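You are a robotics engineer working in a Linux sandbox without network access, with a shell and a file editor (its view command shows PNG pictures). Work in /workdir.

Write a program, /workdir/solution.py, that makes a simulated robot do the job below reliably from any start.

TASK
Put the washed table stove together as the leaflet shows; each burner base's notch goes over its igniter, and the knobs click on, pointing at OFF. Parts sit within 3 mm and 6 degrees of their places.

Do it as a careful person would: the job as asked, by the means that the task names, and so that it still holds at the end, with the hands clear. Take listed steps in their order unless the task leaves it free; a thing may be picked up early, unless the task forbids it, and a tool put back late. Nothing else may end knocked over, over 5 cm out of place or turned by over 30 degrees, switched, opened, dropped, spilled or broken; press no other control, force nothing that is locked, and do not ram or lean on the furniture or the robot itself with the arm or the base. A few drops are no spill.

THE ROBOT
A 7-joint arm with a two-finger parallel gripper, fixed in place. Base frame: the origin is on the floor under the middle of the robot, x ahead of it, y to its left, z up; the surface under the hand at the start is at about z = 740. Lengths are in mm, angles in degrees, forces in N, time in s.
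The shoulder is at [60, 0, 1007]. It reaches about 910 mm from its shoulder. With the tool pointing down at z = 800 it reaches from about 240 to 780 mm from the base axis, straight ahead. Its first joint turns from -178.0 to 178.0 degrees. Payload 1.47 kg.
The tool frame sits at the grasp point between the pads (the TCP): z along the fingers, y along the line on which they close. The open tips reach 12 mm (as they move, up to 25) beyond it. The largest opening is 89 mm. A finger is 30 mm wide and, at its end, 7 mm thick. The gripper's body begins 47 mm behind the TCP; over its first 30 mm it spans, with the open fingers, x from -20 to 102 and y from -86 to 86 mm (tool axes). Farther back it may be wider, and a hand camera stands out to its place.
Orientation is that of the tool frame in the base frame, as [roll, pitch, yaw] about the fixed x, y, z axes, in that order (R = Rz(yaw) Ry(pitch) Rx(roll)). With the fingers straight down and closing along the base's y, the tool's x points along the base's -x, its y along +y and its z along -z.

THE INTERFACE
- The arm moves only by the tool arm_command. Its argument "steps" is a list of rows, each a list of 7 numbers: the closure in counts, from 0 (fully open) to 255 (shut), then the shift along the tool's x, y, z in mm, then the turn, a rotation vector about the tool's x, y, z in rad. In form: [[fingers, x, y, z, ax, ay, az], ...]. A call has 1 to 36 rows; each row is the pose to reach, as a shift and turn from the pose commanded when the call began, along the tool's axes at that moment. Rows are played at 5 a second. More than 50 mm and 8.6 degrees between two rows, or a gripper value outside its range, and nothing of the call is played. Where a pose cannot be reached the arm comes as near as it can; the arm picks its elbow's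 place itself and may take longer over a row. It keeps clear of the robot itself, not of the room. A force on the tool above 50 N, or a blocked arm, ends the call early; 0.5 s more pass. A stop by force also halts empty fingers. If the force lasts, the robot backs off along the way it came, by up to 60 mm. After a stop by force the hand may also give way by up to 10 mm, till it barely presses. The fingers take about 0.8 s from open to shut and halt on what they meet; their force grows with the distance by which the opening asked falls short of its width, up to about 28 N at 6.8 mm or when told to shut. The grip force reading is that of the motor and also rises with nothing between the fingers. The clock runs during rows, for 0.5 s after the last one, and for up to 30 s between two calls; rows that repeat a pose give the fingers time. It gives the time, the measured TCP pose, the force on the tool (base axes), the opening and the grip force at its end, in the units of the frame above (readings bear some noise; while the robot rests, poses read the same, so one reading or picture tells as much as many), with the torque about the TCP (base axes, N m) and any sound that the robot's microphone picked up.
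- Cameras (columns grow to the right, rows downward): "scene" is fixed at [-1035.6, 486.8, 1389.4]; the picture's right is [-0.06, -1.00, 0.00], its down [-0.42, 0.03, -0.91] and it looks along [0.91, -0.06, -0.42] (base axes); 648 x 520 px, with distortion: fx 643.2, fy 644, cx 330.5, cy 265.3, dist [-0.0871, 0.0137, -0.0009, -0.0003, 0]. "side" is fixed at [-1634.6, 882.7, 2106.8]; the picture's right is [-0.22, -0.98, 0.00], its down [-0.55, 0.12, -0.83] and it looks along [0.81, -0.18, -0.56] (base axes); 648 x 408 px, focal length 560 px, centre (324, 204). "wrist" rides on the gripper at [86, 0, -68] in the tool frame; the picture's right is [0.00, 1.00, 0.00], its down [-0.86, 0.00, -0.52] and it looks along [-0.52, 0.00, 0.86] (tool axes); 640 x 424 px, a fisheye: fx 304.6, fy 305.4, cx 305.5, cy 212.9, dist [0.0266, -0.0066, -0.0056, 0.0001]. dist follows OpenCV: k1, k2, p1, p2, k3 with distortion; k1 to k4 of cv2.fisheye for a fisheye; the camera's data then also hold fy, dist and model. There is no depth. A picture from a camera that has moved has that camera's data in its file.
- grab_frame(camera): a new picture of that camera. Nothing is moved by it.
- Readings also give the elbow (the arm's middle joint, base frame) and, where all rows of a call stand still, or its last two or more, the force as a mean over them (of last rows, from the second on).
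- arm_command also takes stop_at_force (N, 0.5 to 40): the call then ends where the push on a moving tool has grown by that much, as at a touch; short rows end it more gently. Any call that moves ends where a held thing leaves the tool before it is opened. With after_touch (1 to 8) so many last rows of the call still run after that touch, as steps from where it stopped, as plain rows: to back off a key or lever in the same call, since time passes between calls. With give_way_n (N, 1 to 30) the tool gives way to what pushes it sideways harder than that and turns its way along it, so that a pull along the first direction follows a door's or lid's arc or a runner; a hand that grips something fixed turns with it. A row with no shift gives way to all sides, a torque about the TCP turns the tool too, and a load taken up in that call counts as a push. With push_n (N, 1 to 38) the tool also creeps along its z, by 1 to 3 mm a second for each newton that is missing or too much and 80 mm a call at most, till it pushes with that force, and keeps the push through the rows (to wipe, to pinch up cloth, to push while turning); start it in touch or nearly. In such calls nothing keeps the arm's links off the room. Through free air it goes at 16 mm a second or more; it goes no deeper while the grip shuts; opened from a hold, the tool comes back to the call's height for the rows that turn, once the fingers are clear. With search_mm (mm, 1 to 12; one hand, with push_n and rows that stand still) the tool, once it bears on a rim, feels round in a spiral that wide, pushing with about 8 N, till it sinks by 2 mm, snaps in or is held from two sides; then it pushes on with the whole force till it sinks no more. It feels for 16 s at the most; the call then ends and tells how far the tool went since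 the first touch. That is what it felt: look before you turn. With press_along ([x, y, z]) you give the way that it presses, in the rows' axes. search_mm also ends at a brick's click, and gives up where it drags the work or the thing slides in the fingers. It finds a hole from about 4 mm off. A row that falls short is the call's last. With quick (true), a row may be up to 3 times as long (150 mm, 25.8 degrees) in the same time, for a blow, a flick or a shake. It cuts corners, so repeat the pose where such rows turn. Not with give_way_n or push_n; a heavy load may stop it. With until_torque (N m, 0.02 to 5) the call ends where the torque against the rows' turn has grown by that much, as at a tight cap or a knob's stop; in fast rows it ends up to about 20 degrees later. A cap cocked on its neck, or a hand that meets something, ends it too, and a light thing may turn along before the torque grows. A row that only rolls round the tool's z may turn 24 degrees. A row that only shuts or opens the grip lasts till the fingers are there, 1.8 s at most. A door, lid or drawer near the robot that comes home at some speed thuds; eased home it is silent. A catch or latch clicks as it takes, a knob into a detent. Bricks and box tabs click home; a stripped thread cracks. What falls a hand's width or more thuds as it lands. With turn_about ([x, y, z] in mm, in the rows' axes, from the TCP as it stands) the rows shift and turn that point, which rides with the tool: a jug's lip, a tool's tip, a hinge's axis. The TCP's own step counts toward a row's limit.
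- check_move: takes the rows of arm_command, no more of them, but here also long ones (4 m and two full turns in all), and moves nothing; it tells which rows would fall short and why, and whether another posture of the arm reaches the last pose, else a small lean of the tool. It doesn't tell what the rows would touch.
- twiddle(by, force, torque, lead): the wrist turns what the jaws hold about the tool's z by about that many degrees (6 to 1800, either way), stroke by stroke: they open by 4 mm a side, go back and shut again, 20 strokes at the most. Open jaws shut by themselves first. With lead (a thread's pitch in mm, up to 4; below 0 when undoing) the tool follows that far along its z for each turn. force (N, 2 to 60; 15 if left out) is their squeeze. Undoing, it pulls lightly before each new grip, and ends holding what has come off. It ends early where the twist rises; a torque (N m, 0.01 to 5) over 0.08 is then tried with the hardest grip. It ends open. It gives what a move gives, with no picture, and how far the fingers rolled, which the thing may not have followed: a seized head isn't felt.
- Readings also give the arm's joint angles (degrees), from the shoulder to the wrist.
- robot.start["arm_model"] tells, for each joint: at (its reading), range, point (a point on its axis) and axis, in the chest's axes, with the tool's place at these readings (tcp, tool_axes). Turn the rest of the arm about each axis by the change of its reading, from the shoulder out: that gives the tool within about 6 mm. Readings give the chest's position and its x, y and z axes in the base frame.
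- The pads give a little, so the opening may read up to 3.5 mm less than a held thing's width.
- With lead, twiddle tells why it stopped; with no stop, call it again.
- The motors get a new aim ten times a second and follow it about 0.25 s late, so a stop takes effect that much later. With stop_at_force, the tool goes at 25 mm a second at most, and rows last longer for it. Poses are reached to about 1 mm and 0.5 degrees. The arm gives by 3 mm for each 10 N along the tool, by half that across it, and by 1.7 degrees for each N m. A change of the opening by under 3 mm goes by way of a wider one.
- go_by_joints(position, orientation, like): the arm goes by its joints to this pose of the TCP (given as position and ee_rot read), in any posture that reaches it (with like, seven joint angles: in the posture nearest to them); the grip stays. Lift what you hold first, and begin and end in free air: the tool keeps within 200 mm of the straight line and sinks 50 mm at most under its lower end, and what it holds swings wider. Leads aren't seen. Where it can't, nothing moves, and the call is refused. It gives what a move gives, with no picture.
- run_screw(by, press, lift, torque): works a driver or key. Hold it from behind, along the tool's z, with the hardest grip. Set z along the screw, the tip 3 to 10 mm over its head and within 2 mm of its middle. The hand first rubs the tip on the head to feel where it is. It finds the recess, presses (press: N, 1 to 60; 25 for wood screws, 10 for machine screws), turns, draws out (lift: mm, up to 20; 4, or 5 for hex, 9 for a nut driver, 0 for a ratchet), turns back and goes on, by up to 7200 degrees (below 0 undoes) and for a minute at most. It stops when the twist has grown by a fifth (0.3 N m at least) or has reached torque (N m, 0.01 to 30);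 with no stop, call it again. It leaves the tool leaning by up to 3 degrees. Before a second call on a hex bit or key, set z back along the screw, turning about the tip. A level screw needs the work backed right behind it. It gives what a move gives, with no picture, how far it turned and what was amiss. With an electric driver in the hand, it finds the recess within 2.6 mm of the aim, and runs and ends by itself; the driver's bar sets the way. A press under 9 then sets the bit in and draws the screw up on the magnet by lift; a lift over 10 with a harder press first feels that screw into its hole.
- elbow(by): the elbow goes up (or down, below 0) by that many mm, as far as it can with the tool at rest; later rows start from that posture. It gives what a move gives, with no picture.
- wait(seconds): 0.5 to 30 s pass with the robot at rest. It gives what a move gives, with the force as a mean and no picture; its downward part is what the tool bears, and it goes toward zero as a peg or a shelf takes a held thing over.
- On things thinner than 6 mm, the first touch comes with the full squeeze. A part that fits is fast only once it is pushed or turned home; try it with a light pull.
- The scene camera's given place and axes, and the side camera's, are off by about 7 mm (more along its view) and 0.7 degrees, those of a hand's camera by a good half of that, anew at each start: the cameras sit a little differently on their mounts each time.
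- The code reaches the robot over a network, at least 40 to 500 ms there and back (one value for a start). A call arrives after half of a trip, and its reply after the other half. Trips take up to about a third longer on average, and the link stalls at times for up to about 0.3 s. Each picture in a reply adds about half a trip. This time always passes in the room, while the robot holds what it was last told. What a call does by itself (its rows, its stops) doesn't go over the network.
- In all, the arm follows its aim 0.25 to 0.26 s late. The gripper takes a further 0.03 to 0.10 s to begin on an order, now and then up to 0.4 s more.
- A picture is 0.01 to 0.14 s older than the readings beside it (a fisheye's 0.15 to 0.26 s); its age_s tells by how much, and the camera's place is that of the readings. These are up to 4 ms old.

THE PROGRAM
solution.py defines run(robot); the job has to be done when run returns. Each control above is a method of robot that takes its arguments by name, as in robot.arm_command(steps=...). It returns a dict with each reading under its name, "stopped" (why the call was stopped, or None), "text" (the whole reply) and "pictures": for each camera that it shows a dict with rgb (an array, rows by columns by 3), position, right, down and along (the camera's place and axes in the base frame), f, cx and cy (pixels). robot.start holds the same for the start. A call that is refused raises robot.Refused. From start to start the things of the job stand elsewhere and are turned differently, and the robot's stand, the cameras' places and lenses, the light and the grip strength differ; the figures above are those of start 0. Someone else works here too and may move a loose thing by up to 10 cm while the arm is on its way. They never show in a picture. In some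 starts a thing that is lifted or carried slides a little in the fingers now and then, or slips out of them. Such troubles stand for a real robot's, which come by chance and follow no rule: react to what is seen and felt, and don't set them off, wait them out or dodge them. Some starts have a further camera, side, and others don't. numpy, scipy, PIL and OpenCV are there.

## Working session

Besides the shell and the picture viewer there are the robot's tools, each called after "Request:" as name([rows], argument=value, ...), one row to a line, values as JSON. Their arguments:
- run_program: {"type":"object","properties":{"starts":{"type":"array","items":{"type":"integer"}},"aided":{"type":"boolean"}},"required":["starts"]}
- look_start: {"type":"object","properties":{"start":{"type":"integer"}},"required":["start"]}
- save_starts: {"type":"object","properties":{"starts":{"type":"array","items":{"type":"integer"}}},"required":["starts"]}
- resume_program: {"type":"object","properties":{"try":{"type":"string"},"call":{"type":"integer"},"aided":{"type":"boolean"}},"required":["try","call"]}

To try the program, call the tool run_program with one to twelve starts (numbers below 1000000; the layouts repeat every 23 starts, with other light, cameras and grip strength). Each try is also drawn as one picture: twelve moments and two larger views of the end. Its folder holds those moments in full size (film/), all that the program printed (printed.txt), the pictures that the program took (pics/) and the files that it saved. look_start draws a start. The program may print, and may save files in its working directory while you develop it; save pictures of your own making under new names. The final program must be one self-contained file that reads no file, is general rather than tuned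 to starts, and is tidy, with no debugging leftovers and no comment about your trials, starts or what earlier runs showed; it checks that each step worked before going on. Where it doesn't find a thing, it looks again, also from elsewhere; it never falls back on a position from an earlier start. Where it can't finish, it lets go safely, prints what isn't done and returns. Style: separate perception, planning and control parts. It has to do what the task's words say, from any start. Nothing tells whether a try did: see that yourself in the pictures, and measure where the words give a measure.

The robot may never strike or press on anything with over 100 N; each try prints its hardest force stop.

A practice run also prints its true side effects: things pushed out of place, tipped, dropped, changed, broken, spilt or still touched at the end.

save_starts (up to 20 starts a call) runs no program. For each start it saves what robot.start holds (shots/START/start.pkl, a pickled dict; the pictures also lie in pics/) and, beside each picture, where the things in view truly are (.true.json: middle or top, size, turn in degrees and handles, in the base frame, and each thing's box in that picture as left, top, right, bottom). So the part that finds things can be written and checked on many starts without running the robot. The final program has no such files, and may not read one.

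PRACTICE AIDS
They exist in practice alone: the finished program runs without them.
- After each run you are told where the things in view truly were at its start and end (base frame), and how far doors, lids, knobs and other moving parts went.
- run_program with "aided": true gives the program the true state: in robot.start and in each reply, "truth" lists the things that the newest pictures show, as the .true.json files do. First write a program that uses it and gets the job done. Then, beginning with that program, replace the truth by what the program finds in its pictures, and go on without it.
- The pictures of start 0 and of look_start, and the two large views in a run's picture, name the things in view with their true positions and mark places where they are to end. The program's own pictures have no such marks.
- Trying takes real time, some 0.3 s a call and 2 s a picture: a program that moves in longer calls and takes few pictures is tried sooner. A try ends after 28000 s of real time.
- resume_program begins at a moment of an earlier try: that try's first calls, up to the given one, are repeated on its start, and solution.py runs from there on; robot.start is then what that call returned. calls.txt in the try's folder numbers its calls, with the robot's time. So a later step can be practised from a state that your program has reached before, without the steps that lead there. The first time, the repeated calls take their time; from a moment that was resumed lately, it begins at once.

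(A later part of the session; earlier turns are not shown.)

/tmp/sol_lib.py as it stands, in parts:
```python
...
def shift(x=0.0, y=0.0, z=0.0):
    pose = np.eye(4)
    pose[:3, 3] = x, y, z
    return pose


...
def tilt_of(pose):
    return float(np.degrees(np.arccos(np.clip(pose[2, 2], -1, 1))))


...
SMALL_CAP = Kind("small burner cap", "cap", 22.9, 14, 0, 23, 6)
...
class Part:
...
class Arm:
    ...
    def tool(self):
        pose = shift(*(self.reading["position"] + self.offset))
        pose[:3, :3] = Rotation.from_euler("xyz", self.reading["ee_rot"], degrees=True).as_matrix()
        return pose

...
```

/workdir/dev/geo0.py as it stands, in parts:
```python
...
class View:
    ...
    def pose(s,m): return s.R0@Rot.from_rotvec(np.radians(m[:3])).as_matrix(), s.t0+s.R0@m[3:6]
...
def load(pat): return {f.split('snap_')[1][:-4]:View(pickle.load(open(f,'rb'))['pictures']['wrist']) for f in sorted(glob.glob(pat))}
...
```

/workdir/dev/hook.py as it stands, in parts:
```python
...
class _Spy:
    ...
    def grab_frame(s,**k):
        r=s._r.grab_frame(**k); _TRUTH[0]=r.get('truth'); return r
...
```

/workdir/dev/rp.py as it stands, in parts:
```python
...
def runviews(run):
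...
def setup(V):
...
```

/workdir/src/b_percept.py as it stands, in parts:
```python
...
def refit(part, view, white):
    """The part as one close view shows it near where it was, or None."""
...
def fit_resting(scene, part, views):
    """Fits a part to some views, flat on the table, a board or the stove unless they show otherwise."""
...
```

Request:
run_program(starts=[450], aided=true)

```text
start 450: the program ran to its end; ended at 249 s after 145 calls; force stops 0; side effects: none; picture: runs/038_start450/film.png
truly, at the start (base frame, mm): table stove middle [539.0, 120.0, 783.0], turned -90.0 degrees; drip pan middle [441.0, 515.0, 755.0], turned -90.0 degrees; large burner base middle [490.0, 379.0, 756.0], turned -115.0 degrees; large flame ring middle [575.0, 379.0, 754.0], turned -90.0 degrees; large burner cap middle [659.0, 379.0, 755.0], turned -90.0 degrees; wire grate middle [611.0, 520.0, 773.0], turned -90.0 degrees; drip pan middle [522.0, -353.0, 755.0], turned 86.0 degrees; small burner base middle [522.0, -146.0, 756.0], turned -19.0 degrees; small flame ring middle [408.0, -172.0, 754.0], turned -174.0 degrees; small burner cap middle [659.0, -139.0, 755.0], turned -90.0 degrees; wire grate middle [702.0, -278.0, 772.0], turned 65.0 degrees; gas knob middle [354.0, 374.0, 752.0], turned -154.0 degrees; gas knob middle [372.0, -31.0, 752.0], turned -170.0 degrees
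truly, at the end (base frame, mm): table stove middle [539.0, 120.0, 783.0], turned -90.0 degrees; drip pan middle [441.0, 515.0, 755.0], turned -90.0 degrees; large burner base middle [490.0, 379.0, 756.0], turned -115.0 degrees; large flame ring middle [575.0, 379.0, 754.0], turned -90.0 degrees; large burner cap middle [659.0, 379.0, 755.0], turned -90.0 degrees; wire grate middle [611.0, 520.0, 773.0], turned -90.0 degrees; drip pan middle [522.0, -353.0, 755.0], turned 86.0 degrees; small burner base middle [522.0, -146.0, 756.0], turned -19.0 degrees; small flame ring middle [408.0, -172.0, 754.0], turned -174.0 degrees; small burner cap middle [676.0, -151.0, 755.0], turned -90.0 degrees; wire grate middle [702.0, -278.0, 772.0], turned 65.0 degrees; gas knob middle [354.0, 374.0, 752.0], turned -154.0 degrees; gas knob middle [372.0, -31.0, 752.0], turned -170.0 degrees; table stove leaflet middle [848.0, 99.0, 873.0], turned -81.0 degrees; large burner board middle [535.0, 475.0, 744.0], turned -90.0 degrees; small burner board middle [535.0, -235.0, 744.0], turned -90.0 degrees
along 9 low 2.5 up 0 back 0 touched False [-0.1 -0.3 -0.6] width 45.9 err(-0.4 -0.7 0.1 y-0 t0.0/0) -> err(-0.4 -1.7 0.1 y-0 t0.0/0)
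along 9 low 2.5 up 2 back 0 touched False [ 0.  -0.5  0.1] width 45.3 err(-0.4 -1.7 0.1 y-0 t0.0/0) -> err(-0.4 -1.7 0.1 y-0 t0.0/0)
along 9 low 2.5 up 2 back 2 touched False [ 0.6 -0.9 -1.5] width 45.7 err(-0.4 -1.7 0.1 y-0 t0.0/0) -> err(-1.4 -1.7 0.1 y-0 t0.0/0)
along 9 low 2.5 up 3.5 back 1 touched False [-0.2 -0.3  1.8] width 45.7 err(-1.4 -1.7 0.1 y-0 t0.0/0) -> err(-0.4 -0.7 0.1 y-0 t0.0/0)
along 9 low 2.5 up 3.5 back 3 touched False [ 0.3 -0.7 -1.2] width 45.3 err(-0.4 -0.7 0.1 y-0 t0.0/0) -> err(-1.4 -1.7 0.1 y-0 t0.0/0)
along 9 low 2.5 up 5 back 2 touched False [-0.5 -0.4  0.5] width 45.7 err(-1.4 -1.7 0.1 y-0 t0.0/0) -> err(-0.4 -1.7 0.1 y-0 t0.0/0)
along 9 low 2.5 up 6.5 back 2 touched False [ 0.4 -0.3  0.1] width 45.5 err(-0.4 -1.7 0.1 y-0 t0.0/0) -> err(-0.4 -1.7 0.1 y-0 t0.0/0)
along 6 low 4 up 0 back 0 touched False [ 1.7 -0.  -0.9] width 45.6 err(-0.4 -1.7 0.1 y-0 t0.0/0) -> err(-0.4 -0.7 0.1 y-0 t0.0/0)
along 6 low 4 up 2 back 0 touched False [-0.   0.4 -0.6] width 45.7 err(-0.4 -0.7 0.1 y-0 t0.0/0) -> err(-0.4 -0.7 0.1 y-0 t0.0/0)
along 6 low 4 up 2 back 2 touched False [ 0.5 -0.7 -0.5] width 45.5 err(-0.4 -0.7 0.1 y-0 t0.0/0) -> err(-1.4 -1.7 0.1 y-0 t0.0/0)
along 6 low 4 up 3.5 back 1 touched False [-0.   0.8  0.9] width 45.7 err(-1.4 -1.7 0.1 y-0 t0.0/0) -> err(-0.4 0.3 0.1 y-0 t0.0/0)
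along 6 low 4 up 3.5 back 3 touched False [ 1.2 -0.3 -0.9] width 45.0 err(-0.4 0.3 0.1 y-0 t0.0/0) -> err(-1.4 -0.7 0.1 y-0 t0.0/0)
along 6 low 4 up 5 back 2 touched False [ 0.2 -0.4  0.8] width 45.8 err(-1.4 -0.7 0.1 y-0 t0.0/0) -> err(-1.4 -0.7 0.1 y-0 t0.0/0)
along 6 low 4 up 6.5 back 2 touched False [-0.1  0.6 -0.5] width 0.0 err(-1.4 -0.7 0.1 y-0 t0.0/0) -> err(-17.4 11.3 0.1 y-0 t0.0/0)
```

```bash
cd /workdir && cp dev/solution_v3.py solution.py; grep -h ' shut ' runs/0{28,29,30}_*/log.txt | awk '{gsub(/[\[\]]/," "); print $6}' | sort -n | awk '{a[NR]=$1} END{print NR, a[1], a[2], a[3], a[int(NR*.05)], a[int(NR/2)], a[int(NR*.95)], a[NR]}'
```

```text
134 -2.0 -1.8 -1.7 -1.4 -0.20 0.86 2.5
```

```bash
cd /workdir && ls runs/037*/pics | tr '\n' ' ' | cut -c1-300; for r in 036_start457 037_start457; do for n in 201 203 207 211; do f=runs/$r/pics/${n}_wrist.json; [ -f $f ] && python3 -c "import json;d=json.load(open('$f'));print('$r',$n,d['position'])"; done; done
cd dev; cat > t46.py <<'E'
from rp import *
V=runviews('036_start457'); sc,rest=setup(V)
true=shift(753,338,740)
s=refit(Part(SMALL_CAP,true.copy()),V[201],sc.white); print('refit',s.pose[:3,3],tilt_of(s.pose),s.support)
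f=fit_resting(sc,s,[V[201]]); print('first',f.pose[:3,3],tilt_of(f.pose),f.support); s.pose=f.pose
f=fit_resting(sc,s,[V[201],V[203]]); print('two',f.pose[:3,3],tilt_of(f.pose),f.support)
print(V[201].eye,V[203].eye,V[203].tool[:3,3],(V[203].tool@shift(z=40))[:3,3])
E
python3 t46.py
```

```text
207_wrist.json 207_wrist.png 
036_start457 201 [761.1, 352.0, 896.2]
036_start457 203 [762.0, 357.3, 907.6]
036_start457 211 [761.9, 354.5, 896.2]
037_start457 207 [765.6, 373.0, 885.9]
refit [753.89 337.27 741.12] 0.9709425196010866 1.0
first [753.96 337.08 740.  ] 0.0023534962412148906 1.0
two [753.79 337.01 740.  ] 0.0017225153620410306 1.0
[760.68 353.46 897.9 ] [761.38 358.15 909.62] [747.07 315.19 807.25] [753.51 332.8  771.92]
```

```bash
cd /workdir && cat > solution.py <<'E'
def run(robot):
    r = robot.start
    print({k: r[k] for k in r if k in ('position','ee_rot','grip_width','stopped')})
    print(robot.grab_frame(camera='wrist')['pictures']['wrist']['position'])
E
```

```text
(no output)
```

Request:
resume_program(try="036_start457", call=171)

```text
start 457: the program ran to its end; ended at 339 s after 1 calls; force stops 0; side effects: none; picture: runs/039_start457/film.png
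truly, at the start (base frame, mm): table stove middle [403.0, 360.0, 783.0], turned -45.0 degrees; drip pan middle [14.0, 553.0, 755.0], turned 49.0 degrees; large burner base middle [175.0, 521.0, 756.0], turned -146.0 degrees; large flame ring middle [245.0, 569.0, 754.0], turned -45.0 degrees; large burner cap middle [304.0, 628.0, 755.0], turned -45.0 degrees; wire grate middle [170.0, 694.0, 773.0], turned -45.0 degrees; drip pan middle [692.0, -40.0, 754.0], turned 156.0 degrees; small burner base middle [466.0, 61.0, 756.0], turned -103.0 degrees; small flame ring middle [535.0, -36.0, 754.0], turned -20.0 degrees; small burner cap middle [753.0, 338.0, 747.0], turned 175.0 degrees; wire grate middle [782.0, 181.0, 772.0], turned 138.0 degrees; gas knob middle [141.0, 388.0, 752.0], turned -156.0 degrees; gas knob middle [381.0, 120.0, 752.0], turned 54.0 degrees; large burner board middle [148.0, 608.0, 744.0], turned -45.0 degrees
truly, at the end (base frame, mm): table stove middle [403.0, 360.0, 783.0], turned -45.0 degrees; drip pan middle [347.0, 443.0, 813.0], turned 19.0 degrees; large burner base middle [346.0, 443.0, 820.0], turned -46.0 degrees; large flame ring middle [346.0, 442.0, 829.0], turned -105.0 degrees; large burner cap middle [346.0, 442.0, 836.0], turned -62.0 degrees; wire grate middle [170.0, 694.0, 773.0], turned -45.0 degrees; drip pan middle [486.0, 304.0, 813.0], turned -159.0 degrees; small burner base middle [485.0, 304.0, 820.0], turned -45.0 degrees; small flame ring middle [484.0, 305.0, 829.0], turned 13.0 degrees; small burner cap middle [753.0, 338.0, 747.0], turned 175.0 degrees; wire grate middle [782.0, 181.0, 772.0], turned 138.0 degrees; gas knob middle [141.0, 388.0, 752.0], turned -156.0 degrees; gas knob middle [381.0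, 120.0, 752.0], turned 54.0 degrees; small burner board middle [630.0, 93.0, 744.0], turned -45.0 degrees; table stove leaflet middle [593.0, 554.0, 873.0], turned -46.0 degrees; blue napkin middle [1073.0, 300.0, 756.0]
{'stopped': None, 'position': [745.7, 314.5, 821.1], 'ee_rot': [179.9, -27.9, 70.2], 'grip_width': 59.5}
[761.3 355.4 921.8]
```

```bash
cd /workdir && cp dev/solution_v3.py solution.py; md5sum solution.py
```

```text
660f2114aae38ad4b01026f271693159  solution.py
```

```bash
cd /workdir && cat > solution.py <<'E'
import numpy as np
from scipy.spatial.transform import Rotation
def run(robot):
    def show(tag, r): print(tag, r['position'], 'F', r['wrist_force'], 'w', r['grip_width'], r.get('stopped'))
    R = Rotation.from_euler('xyz', robot.start['ee_rot'], degrees=True).as_matrix()
    d = (R.T @ np.array([0.7, 1.9, -14.2])).tolist(); c = 85
    robot.arm_command(steps=[[c, *d, 0, 0, 0]] * 3)
    print(robot.grab_frame(camera='wrist')['pictures']['wrist']['position'])
    robot.arm_command(steps=[[c, 0, 0, z, 0, 0, 0] for z in (7, 14)])
    show('down', robot.arm_command(steps=[[c, 0, 0, z, 0, 0, 0] for z in list(np.linspace(3.25, 26, 8)) + [26]], stop_at_force=5))
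    robot.grab_frame(camera='wrist')
    show('shut', robot.arm_command(steps=[[255, 0, 0, 0, 0, 0, 0]] * 3))
    robot.grab_frame(camera='wrist')
    show('open', robot.arm_command(steps=[[c, 0, 0, 0, 0, 0, 0]] * 3))
    robot.arm_command(steps=[[c, 0, 0, -z, 0, 0, 0] for z in (10, 20, 30)])
E
```

```text
(no output)
```

Request:
resume_program(try="036_start457", call=171)

```text
start 457: the program ran to its end; ended at 349 s after 9 calls; force stops 0; side effects: none; picture: runs/040_start457/film.png
truly, at the start (base frame, mm): table stove middle [403.0, 360.0, 783.0], turned -45.0 degrees; drip pan middle [14.0, 553.0, 755.0], turned 49.0 degrees; large burner base middle [175.0, 521.0, 756.0], turned -146.0 degrees; large flame ring middle [245.0, 569.0, 754.0], turned -45.0 degrees; large burner cap middle [304.0, 628.0, 755.0], turned -45.0 degrees; wire grate middle [170.0, 694.0, 773.0], turned -45.0 degrees; drip pan middle [692.0, -40.0, 754.0], turned 156.0 degrees; small burner base middle [466.0, 61.0, 756.0], turned -103.0 degrees; small flame ring middle [535.0, -36.0, 754.0], turned -20.0 degrees; small burner cap middle [753.0, 338.0, 747.0], turned 175.0 degrees; wire grate middle [782.0, 181.0, 772.0], turned 138.0 degrees; gas knob middle [141.0, 388.0, 752.0], turned -156.0 degrees; gas knob middle [381.0, 120.0, 752.0], turned 54.0 degrees; large burner board middle [148.0, 608.0, 744.0], turned -45.0 degrees
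truly, at the end (base frame, mm): table stove middle [403.0, 360.0, 783.0], turned -45.0 degrees; drip pan middle [347.0, 443.0, 813.0], turned 19.0 degrees; large burner base middle [346.0, 443.0, 820.0], turned -46.0 degrees; large flame ring middle [346.0, 442.0, 829.0], turned -105.0 degrees; large burner cap middle [346.0, 442.0, 836.0], turned -62.0 degrees; wire grate middle [170.0, 694.0, 773.0], turned -45.0 degrees; drip pan middle [486.0, 304.0, 813.0], turned -159.0 degrees; small burner base middle [485.0, 304.0, 820.0], turned -45.0 degrees; small flame ring middle [484.0, 305.0, 829.0], turned 13.0 degrees; small burner cap middle [760.0, 336.0, 747.0], turned 175.0 degrees; wire grate middle [782.0, 181.0, 772.0], turned 138.0 degrees; gas knob middle [141.0, 388.0, 752.0], turned -156.0 degrees; gas knob middle [381.0, 120.0, 752.0], turned 54.0 degrees; small burner board middle [630.0, 93.0, 744.0], turned -45.0 degrees; table stove leaflet middle [593.0, 554.0, 873.0], turned -46.0 degrees; blue napkin middle [1073.0, 300.0, 756.0]
[760.4 357.8 906.4]
down [752.1, 335.1, 771.6] F [0.0, 0.3, 0.4] w 59.5 None
shut [752.2, 335.0, 771.8] F [0.7, 0.3, -0.8] w 45.8 None
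open [752.2, 335.0, 771.8] F [1.2, -1.0, -0.4] w 60.0 None
```

```bash
cd /workdir && cp dev/solution_v3.py solution.py; md5sum solution.py; ls runs/040*/pics
```

```text
660f2114aae38ad4b01026f271693159  solution.py
205_wrist.json
205_wrist.png
207_wrist.json
207_wrist.png
210_wrist.json
210_wrist.png
212_wrist.json
212_wrist.png
```

```bash
cd /workdir && python3 - <<'E'
import cv2,numpy as np
ims=[cv2.imread(f'runs/040_start457/pics/{n}_wrist.png') for n in (205,207,210,212)]
ims=[cv2.putText(cv2.resize(i[110:424,130:480],None,fx=1.3,fy=1.3),str(n),(4,16),0,0.55,(255,0,255),2) for i,n in zip(ims,(205,207,210,212))]
cv2.imwrite('pics/show.png',np.vstack([np.hstack(ims[:2]),np.hstack(ims[2:])]))
E
cat runs/040_start457/calls.txt | tail -10
```

```text
171 338.6 s grab_frame
172 339.9 s arm_command
173 340.0 s grab_frame
174 341.1 s arm_command
175 343.6 s arm_command
176 343.7 s grab_frame
177 345.4 s arm_command
178 345.5 s grab_frame
179 347.2 s arm_command
180 348.6 s arm_command
```

View /workdir/pics/show.png

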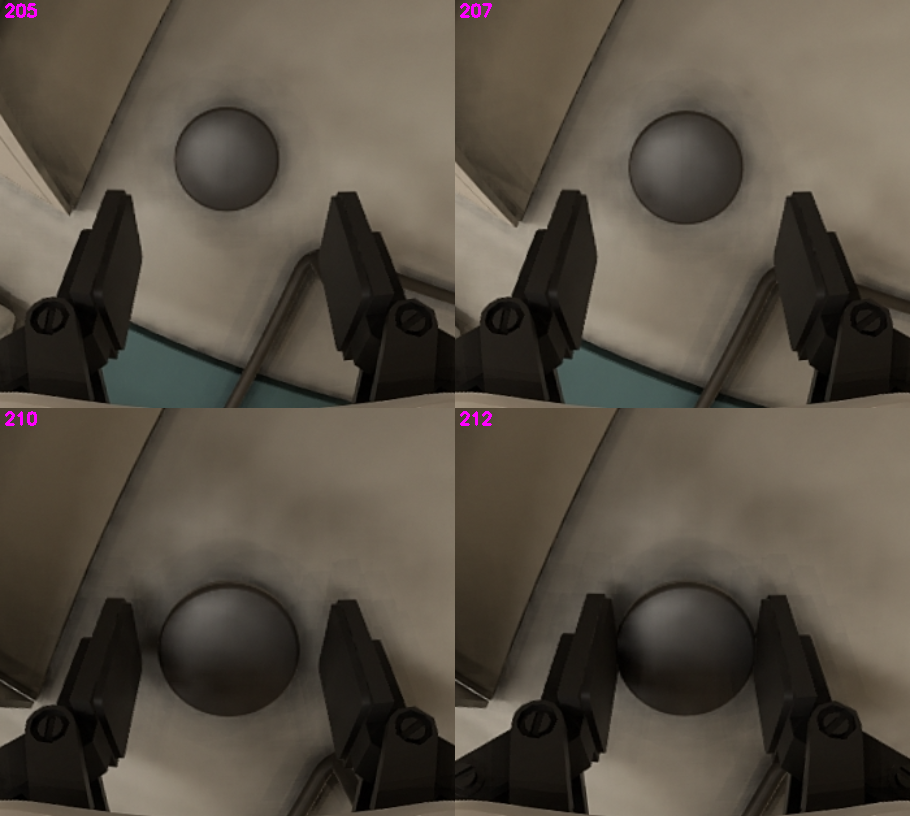

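```bash
cd /workdir/dev && cat t15.py
```

```text
from lib import *
from t14 import truth
# dry run of all planning on true and perturbed layouts
def make(s,rng,jit):
    T=truth(s); st=[t for t in T if t['name']=='table stove'][0]
    sc=Scene(level_pose((*st['centre'][:2],806),st['yaw'])@shift(y=19.5))
    B={}
    for t in T:
        if 'board' in t['name']: B[t['name'][0]]=level_pose(t['centre'],t['yaw'])
    I=inverse(sc.stove); yb=apply(I,next(iter(B.values()))[:3,3])[1] if B else -24
    B.setdefault('l',sc.stove@shift(-355,yb,-62)); B.setdefault('s',sc.stove@shift(355,yb,-62))
    g=grid(np.arange(-131,131.1,3),np.arange(-161,161.1,3),4).reshape(-1,3); pts=np.vstack([apply(b,g) for b in B.values()])
    def settle(k,xy,yaw):
        # rest on table, board or its edge
        foot=74 if k is GRATE else 0.75*k.radius if k is PAN else k.radius
        for b in B.values():
            l=apply(inverse(b),(*xy,744)); o=np.abs(l[:2])-(131,161); d=o.max()
            if d<0 and (k is not GRATE or d<-25 or True): return level_pose((*xy,748),yaw)
            if d<foot:
                ax=int(o.argmax()); out=b[:3,ax]*np.sign(l[ax]); a=np.degrees(np.arctan2(8,d+foot))
                return shift(*xy,740+foot*np.sin(np.radians(a)))@spin(np.cross(Z,out)*a)@spin(Z*yaw)
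        return level_pose((*xy,740),yaw)
    for t in T:
        if t['name'] in KN:
            k=KN[t['name']]; yaw=t['yaw']+{'base':-90,'knob':90}.get(k.family,0)
            if jit and k.family in('base','knob'): yaw=rng.uniform(0,360)
            sc.parts.append(Part(k,settle(k,t['centre'][:2],yaw)))
    L=pickle.load(open('/workdir/dev/layouts.pkl','rb'))[s]; lf=[t for t in L.values() if 'leaflet' in t['name']]
    c,y=(lf[0]['centre'][:2],lf[0]['yaw']) if lf else {0:((536,663),-39),5:((596,589),-43),14:((634,587),-46)}[s]
    sc.leaflet=level_pose((*c,740),y)@shift(y=-96.5)
    return sc,pts,settle
def free(sc,p,pose):
    l=apply(inverse(sc.stove),pose[:3,3]); r=p.kind.radius
    if l[1]-min(r,40)<-232 or abs(l[0])>520 or l[1]>230: return False
    c=apply(pose,CLOUDS[p.kind])
    if sc.over_stove(c,8).any(): return False
    lc=apply(inverse(sc.stove),c)
    lc=apply(inverse(sc.leaflet),c)
    if ((np.abs(lc[:,0])<225)&(lc[:,1]>-15)).any(): return False
    return all(apart(pose,q.pose)>(r if p.kind is not GRATE else 95)+(q.kind.radius if q.kind is not GRATE else 95)+6 for q in sc.loose if q is not p)
_route=Planner.route; LOW=[]
def route(self,a,b,o,load=None):
    w=_route(self,a,b,o,load)
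    if w:
        R=Room(self.scene); m=min(R.leaflet_gap(q,o) for q in self.reach.path([a]+w,15,10))
        if m<4: LOW.append('path%.0f'%m)
    return w
Planner.route=route
def dry(s,seed):
    LOW.clear()
    rng=np.random.default_rng(seed*100+s); sc,pts,settle=make(s,rng,seed>0)
    S=pickle.load(open(f'/workdir/shots/{s}/start.pkl','rb')); P=Planner(Reach(S),sc); bad=[]
    at=tool_pose(sc.at(0,-40,170),P.reach.azimuth(sc.at(0,-40)))
    for k,side in STEPS:
        seat=seat_of(sc,k,side); c=[p for p in sc.loose if p.kind is k]; p=min(c,key=lambda p:apart(p.pose,seat)); moved=False
        if seed and rng.random()<0.5:
            for _ in range(40):
                pose=settle(k,(p.pose[:3,3]+radial(rng.uniform(0,360))*rng.uniform(20,100))[:2],tilt_and_yaw(p.pose)[1])
                if free(sc,p,pose): p.pose=pose; moved=True; break
        def fail(w):
            l=apply(inverse(sc.stove),p.pose[:3,3]); bad.append('%s:%s%d%s(%.0f,%.0f t%.0f r%.0f)'%(w,k.family,side,'*'*moved,l[0],l[1],tilt_of(p.pose),np.linalg.norm((p.pose[:3,3]-P.reach.shoulder)[:2])))
            pickle.dump((s,sc,p,side,at),open('/tmp/fail_%d_%d_%s%d.pkl'%(s,seed,k.family,side),'wb'))
        sc.boards=pts[(np.abs(pts-p.middle)[:,:2]<90).all(1)]
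        g=P.grasp(p,seat); land=seat
        v=P.overhead(p.middle,130+0.8*k.radius,tilt_and_yaw(p.pose@g.hand@TOOL_DOWN)[1] if g else None)
        if v is None: fail('view')
        elif P.route(at,v,89) is None: fail('toview')
        else: at=v
        if g is None: fail('GRASP')
        else:
            m=min(Room(sc,p).leaflet_gap(backed(p.pose@g.hand,b),g.opening) for b in (0,20,40))
            if m<6: fail('margin%.0f'%m)
            if P.route(at,backed(p.pose@g.hand,40),89) is None: fail('toapp')
            land=P.landing(k,seat,g,g.hand,Room(sc,p))[1]
            if P.route(raised(p.pose@g.hand,k.lead_in+12),raised(land@g.hand,k.lead_in+15),g.width,(p,inverse(g.hand))) is None: fail('CARRY')
            at=backed(land@g.hand,40)
        p.side=side; p.pose=land
        v=P.overhead(p.middle,125+0.8*k.radius,tilt_and_yaw(at@TOOL_DOWN)[1])
        if v is None or P.route(at,v,89) is None: fail('insp')
        else: at=v
    return bad+LOW
if __name__=='__main__':
    for seed in map(int,sys.argv[2:]):
        for s in range(int(sys.argv[1]),23,2):
            t0=time.time(); b=dry(s,seed)
            if b: print(seed,s,'%.0fs'%(time.time()-t0),' '.join(b),flush=True)
```

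```bash
cd /workdir; md5sum solution.py dev/solution_v3.py; wc -l solution.py src/*.py; ls dev | head -100; cat dev/build.sh
```

```text
660f2114aae38ad4b01026f271693159  solution.py
660f2114aae38ad4b01026f271693159  dev/solution_v3.py
  2038 solution.py
   274 src/a_head.py
   750 src/b_percept.py
   369 src/c_plan.py
   152 src/d_control.py
   519 src/e_job.py
  4102 total
ba0.py
base.py
build.sh
crop.py
geo0.py
hook.py
layouts.pkl
lib.py
lint.py
m10.npy
mont.py
orth.py
prof.py
rp.py
score.py
show.py
solution_v1.py
solution_v2.py
solution_v3.py
sub.py
t1.py
t10.py
t11.py
t12.py
t13.py
t14.py
t15.py
t16.py
t17.py
t18.py
t19.py
t2.py
t20.py
t21.py
t22.py
t3.py
t30.py
t31.py
t32.py
t33.py
t34.py
t35.py
t36.py
t37.py
t38.py
t39.py
t4.py
t40.py
t41.py
t42.py
t43.py
t44.py
t45.py
t46.py
t5.py
t6.py
t7.py
t8.py
t9.py
x_ins.py
x_lean.py
x_slip.py
x_small.py
x_survey.py
x_unroll.py
#!/bin/bash
# usage: build.sh            -> clean build
#        build.sh dev [more] -> with the practice hook and log lines
cd /workdir
if [ "$1" = dev ]; then shift; cat src/[a-z]_*.py dev/hook.py "$@" > solution.py; else cat src/[a-z]_*.py | grep -v '#DBG$' > solution.py; fi
python3 -c "import ast;ast.parse(open('/workdir/solution.py').read())"; wc -l solution.py
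```

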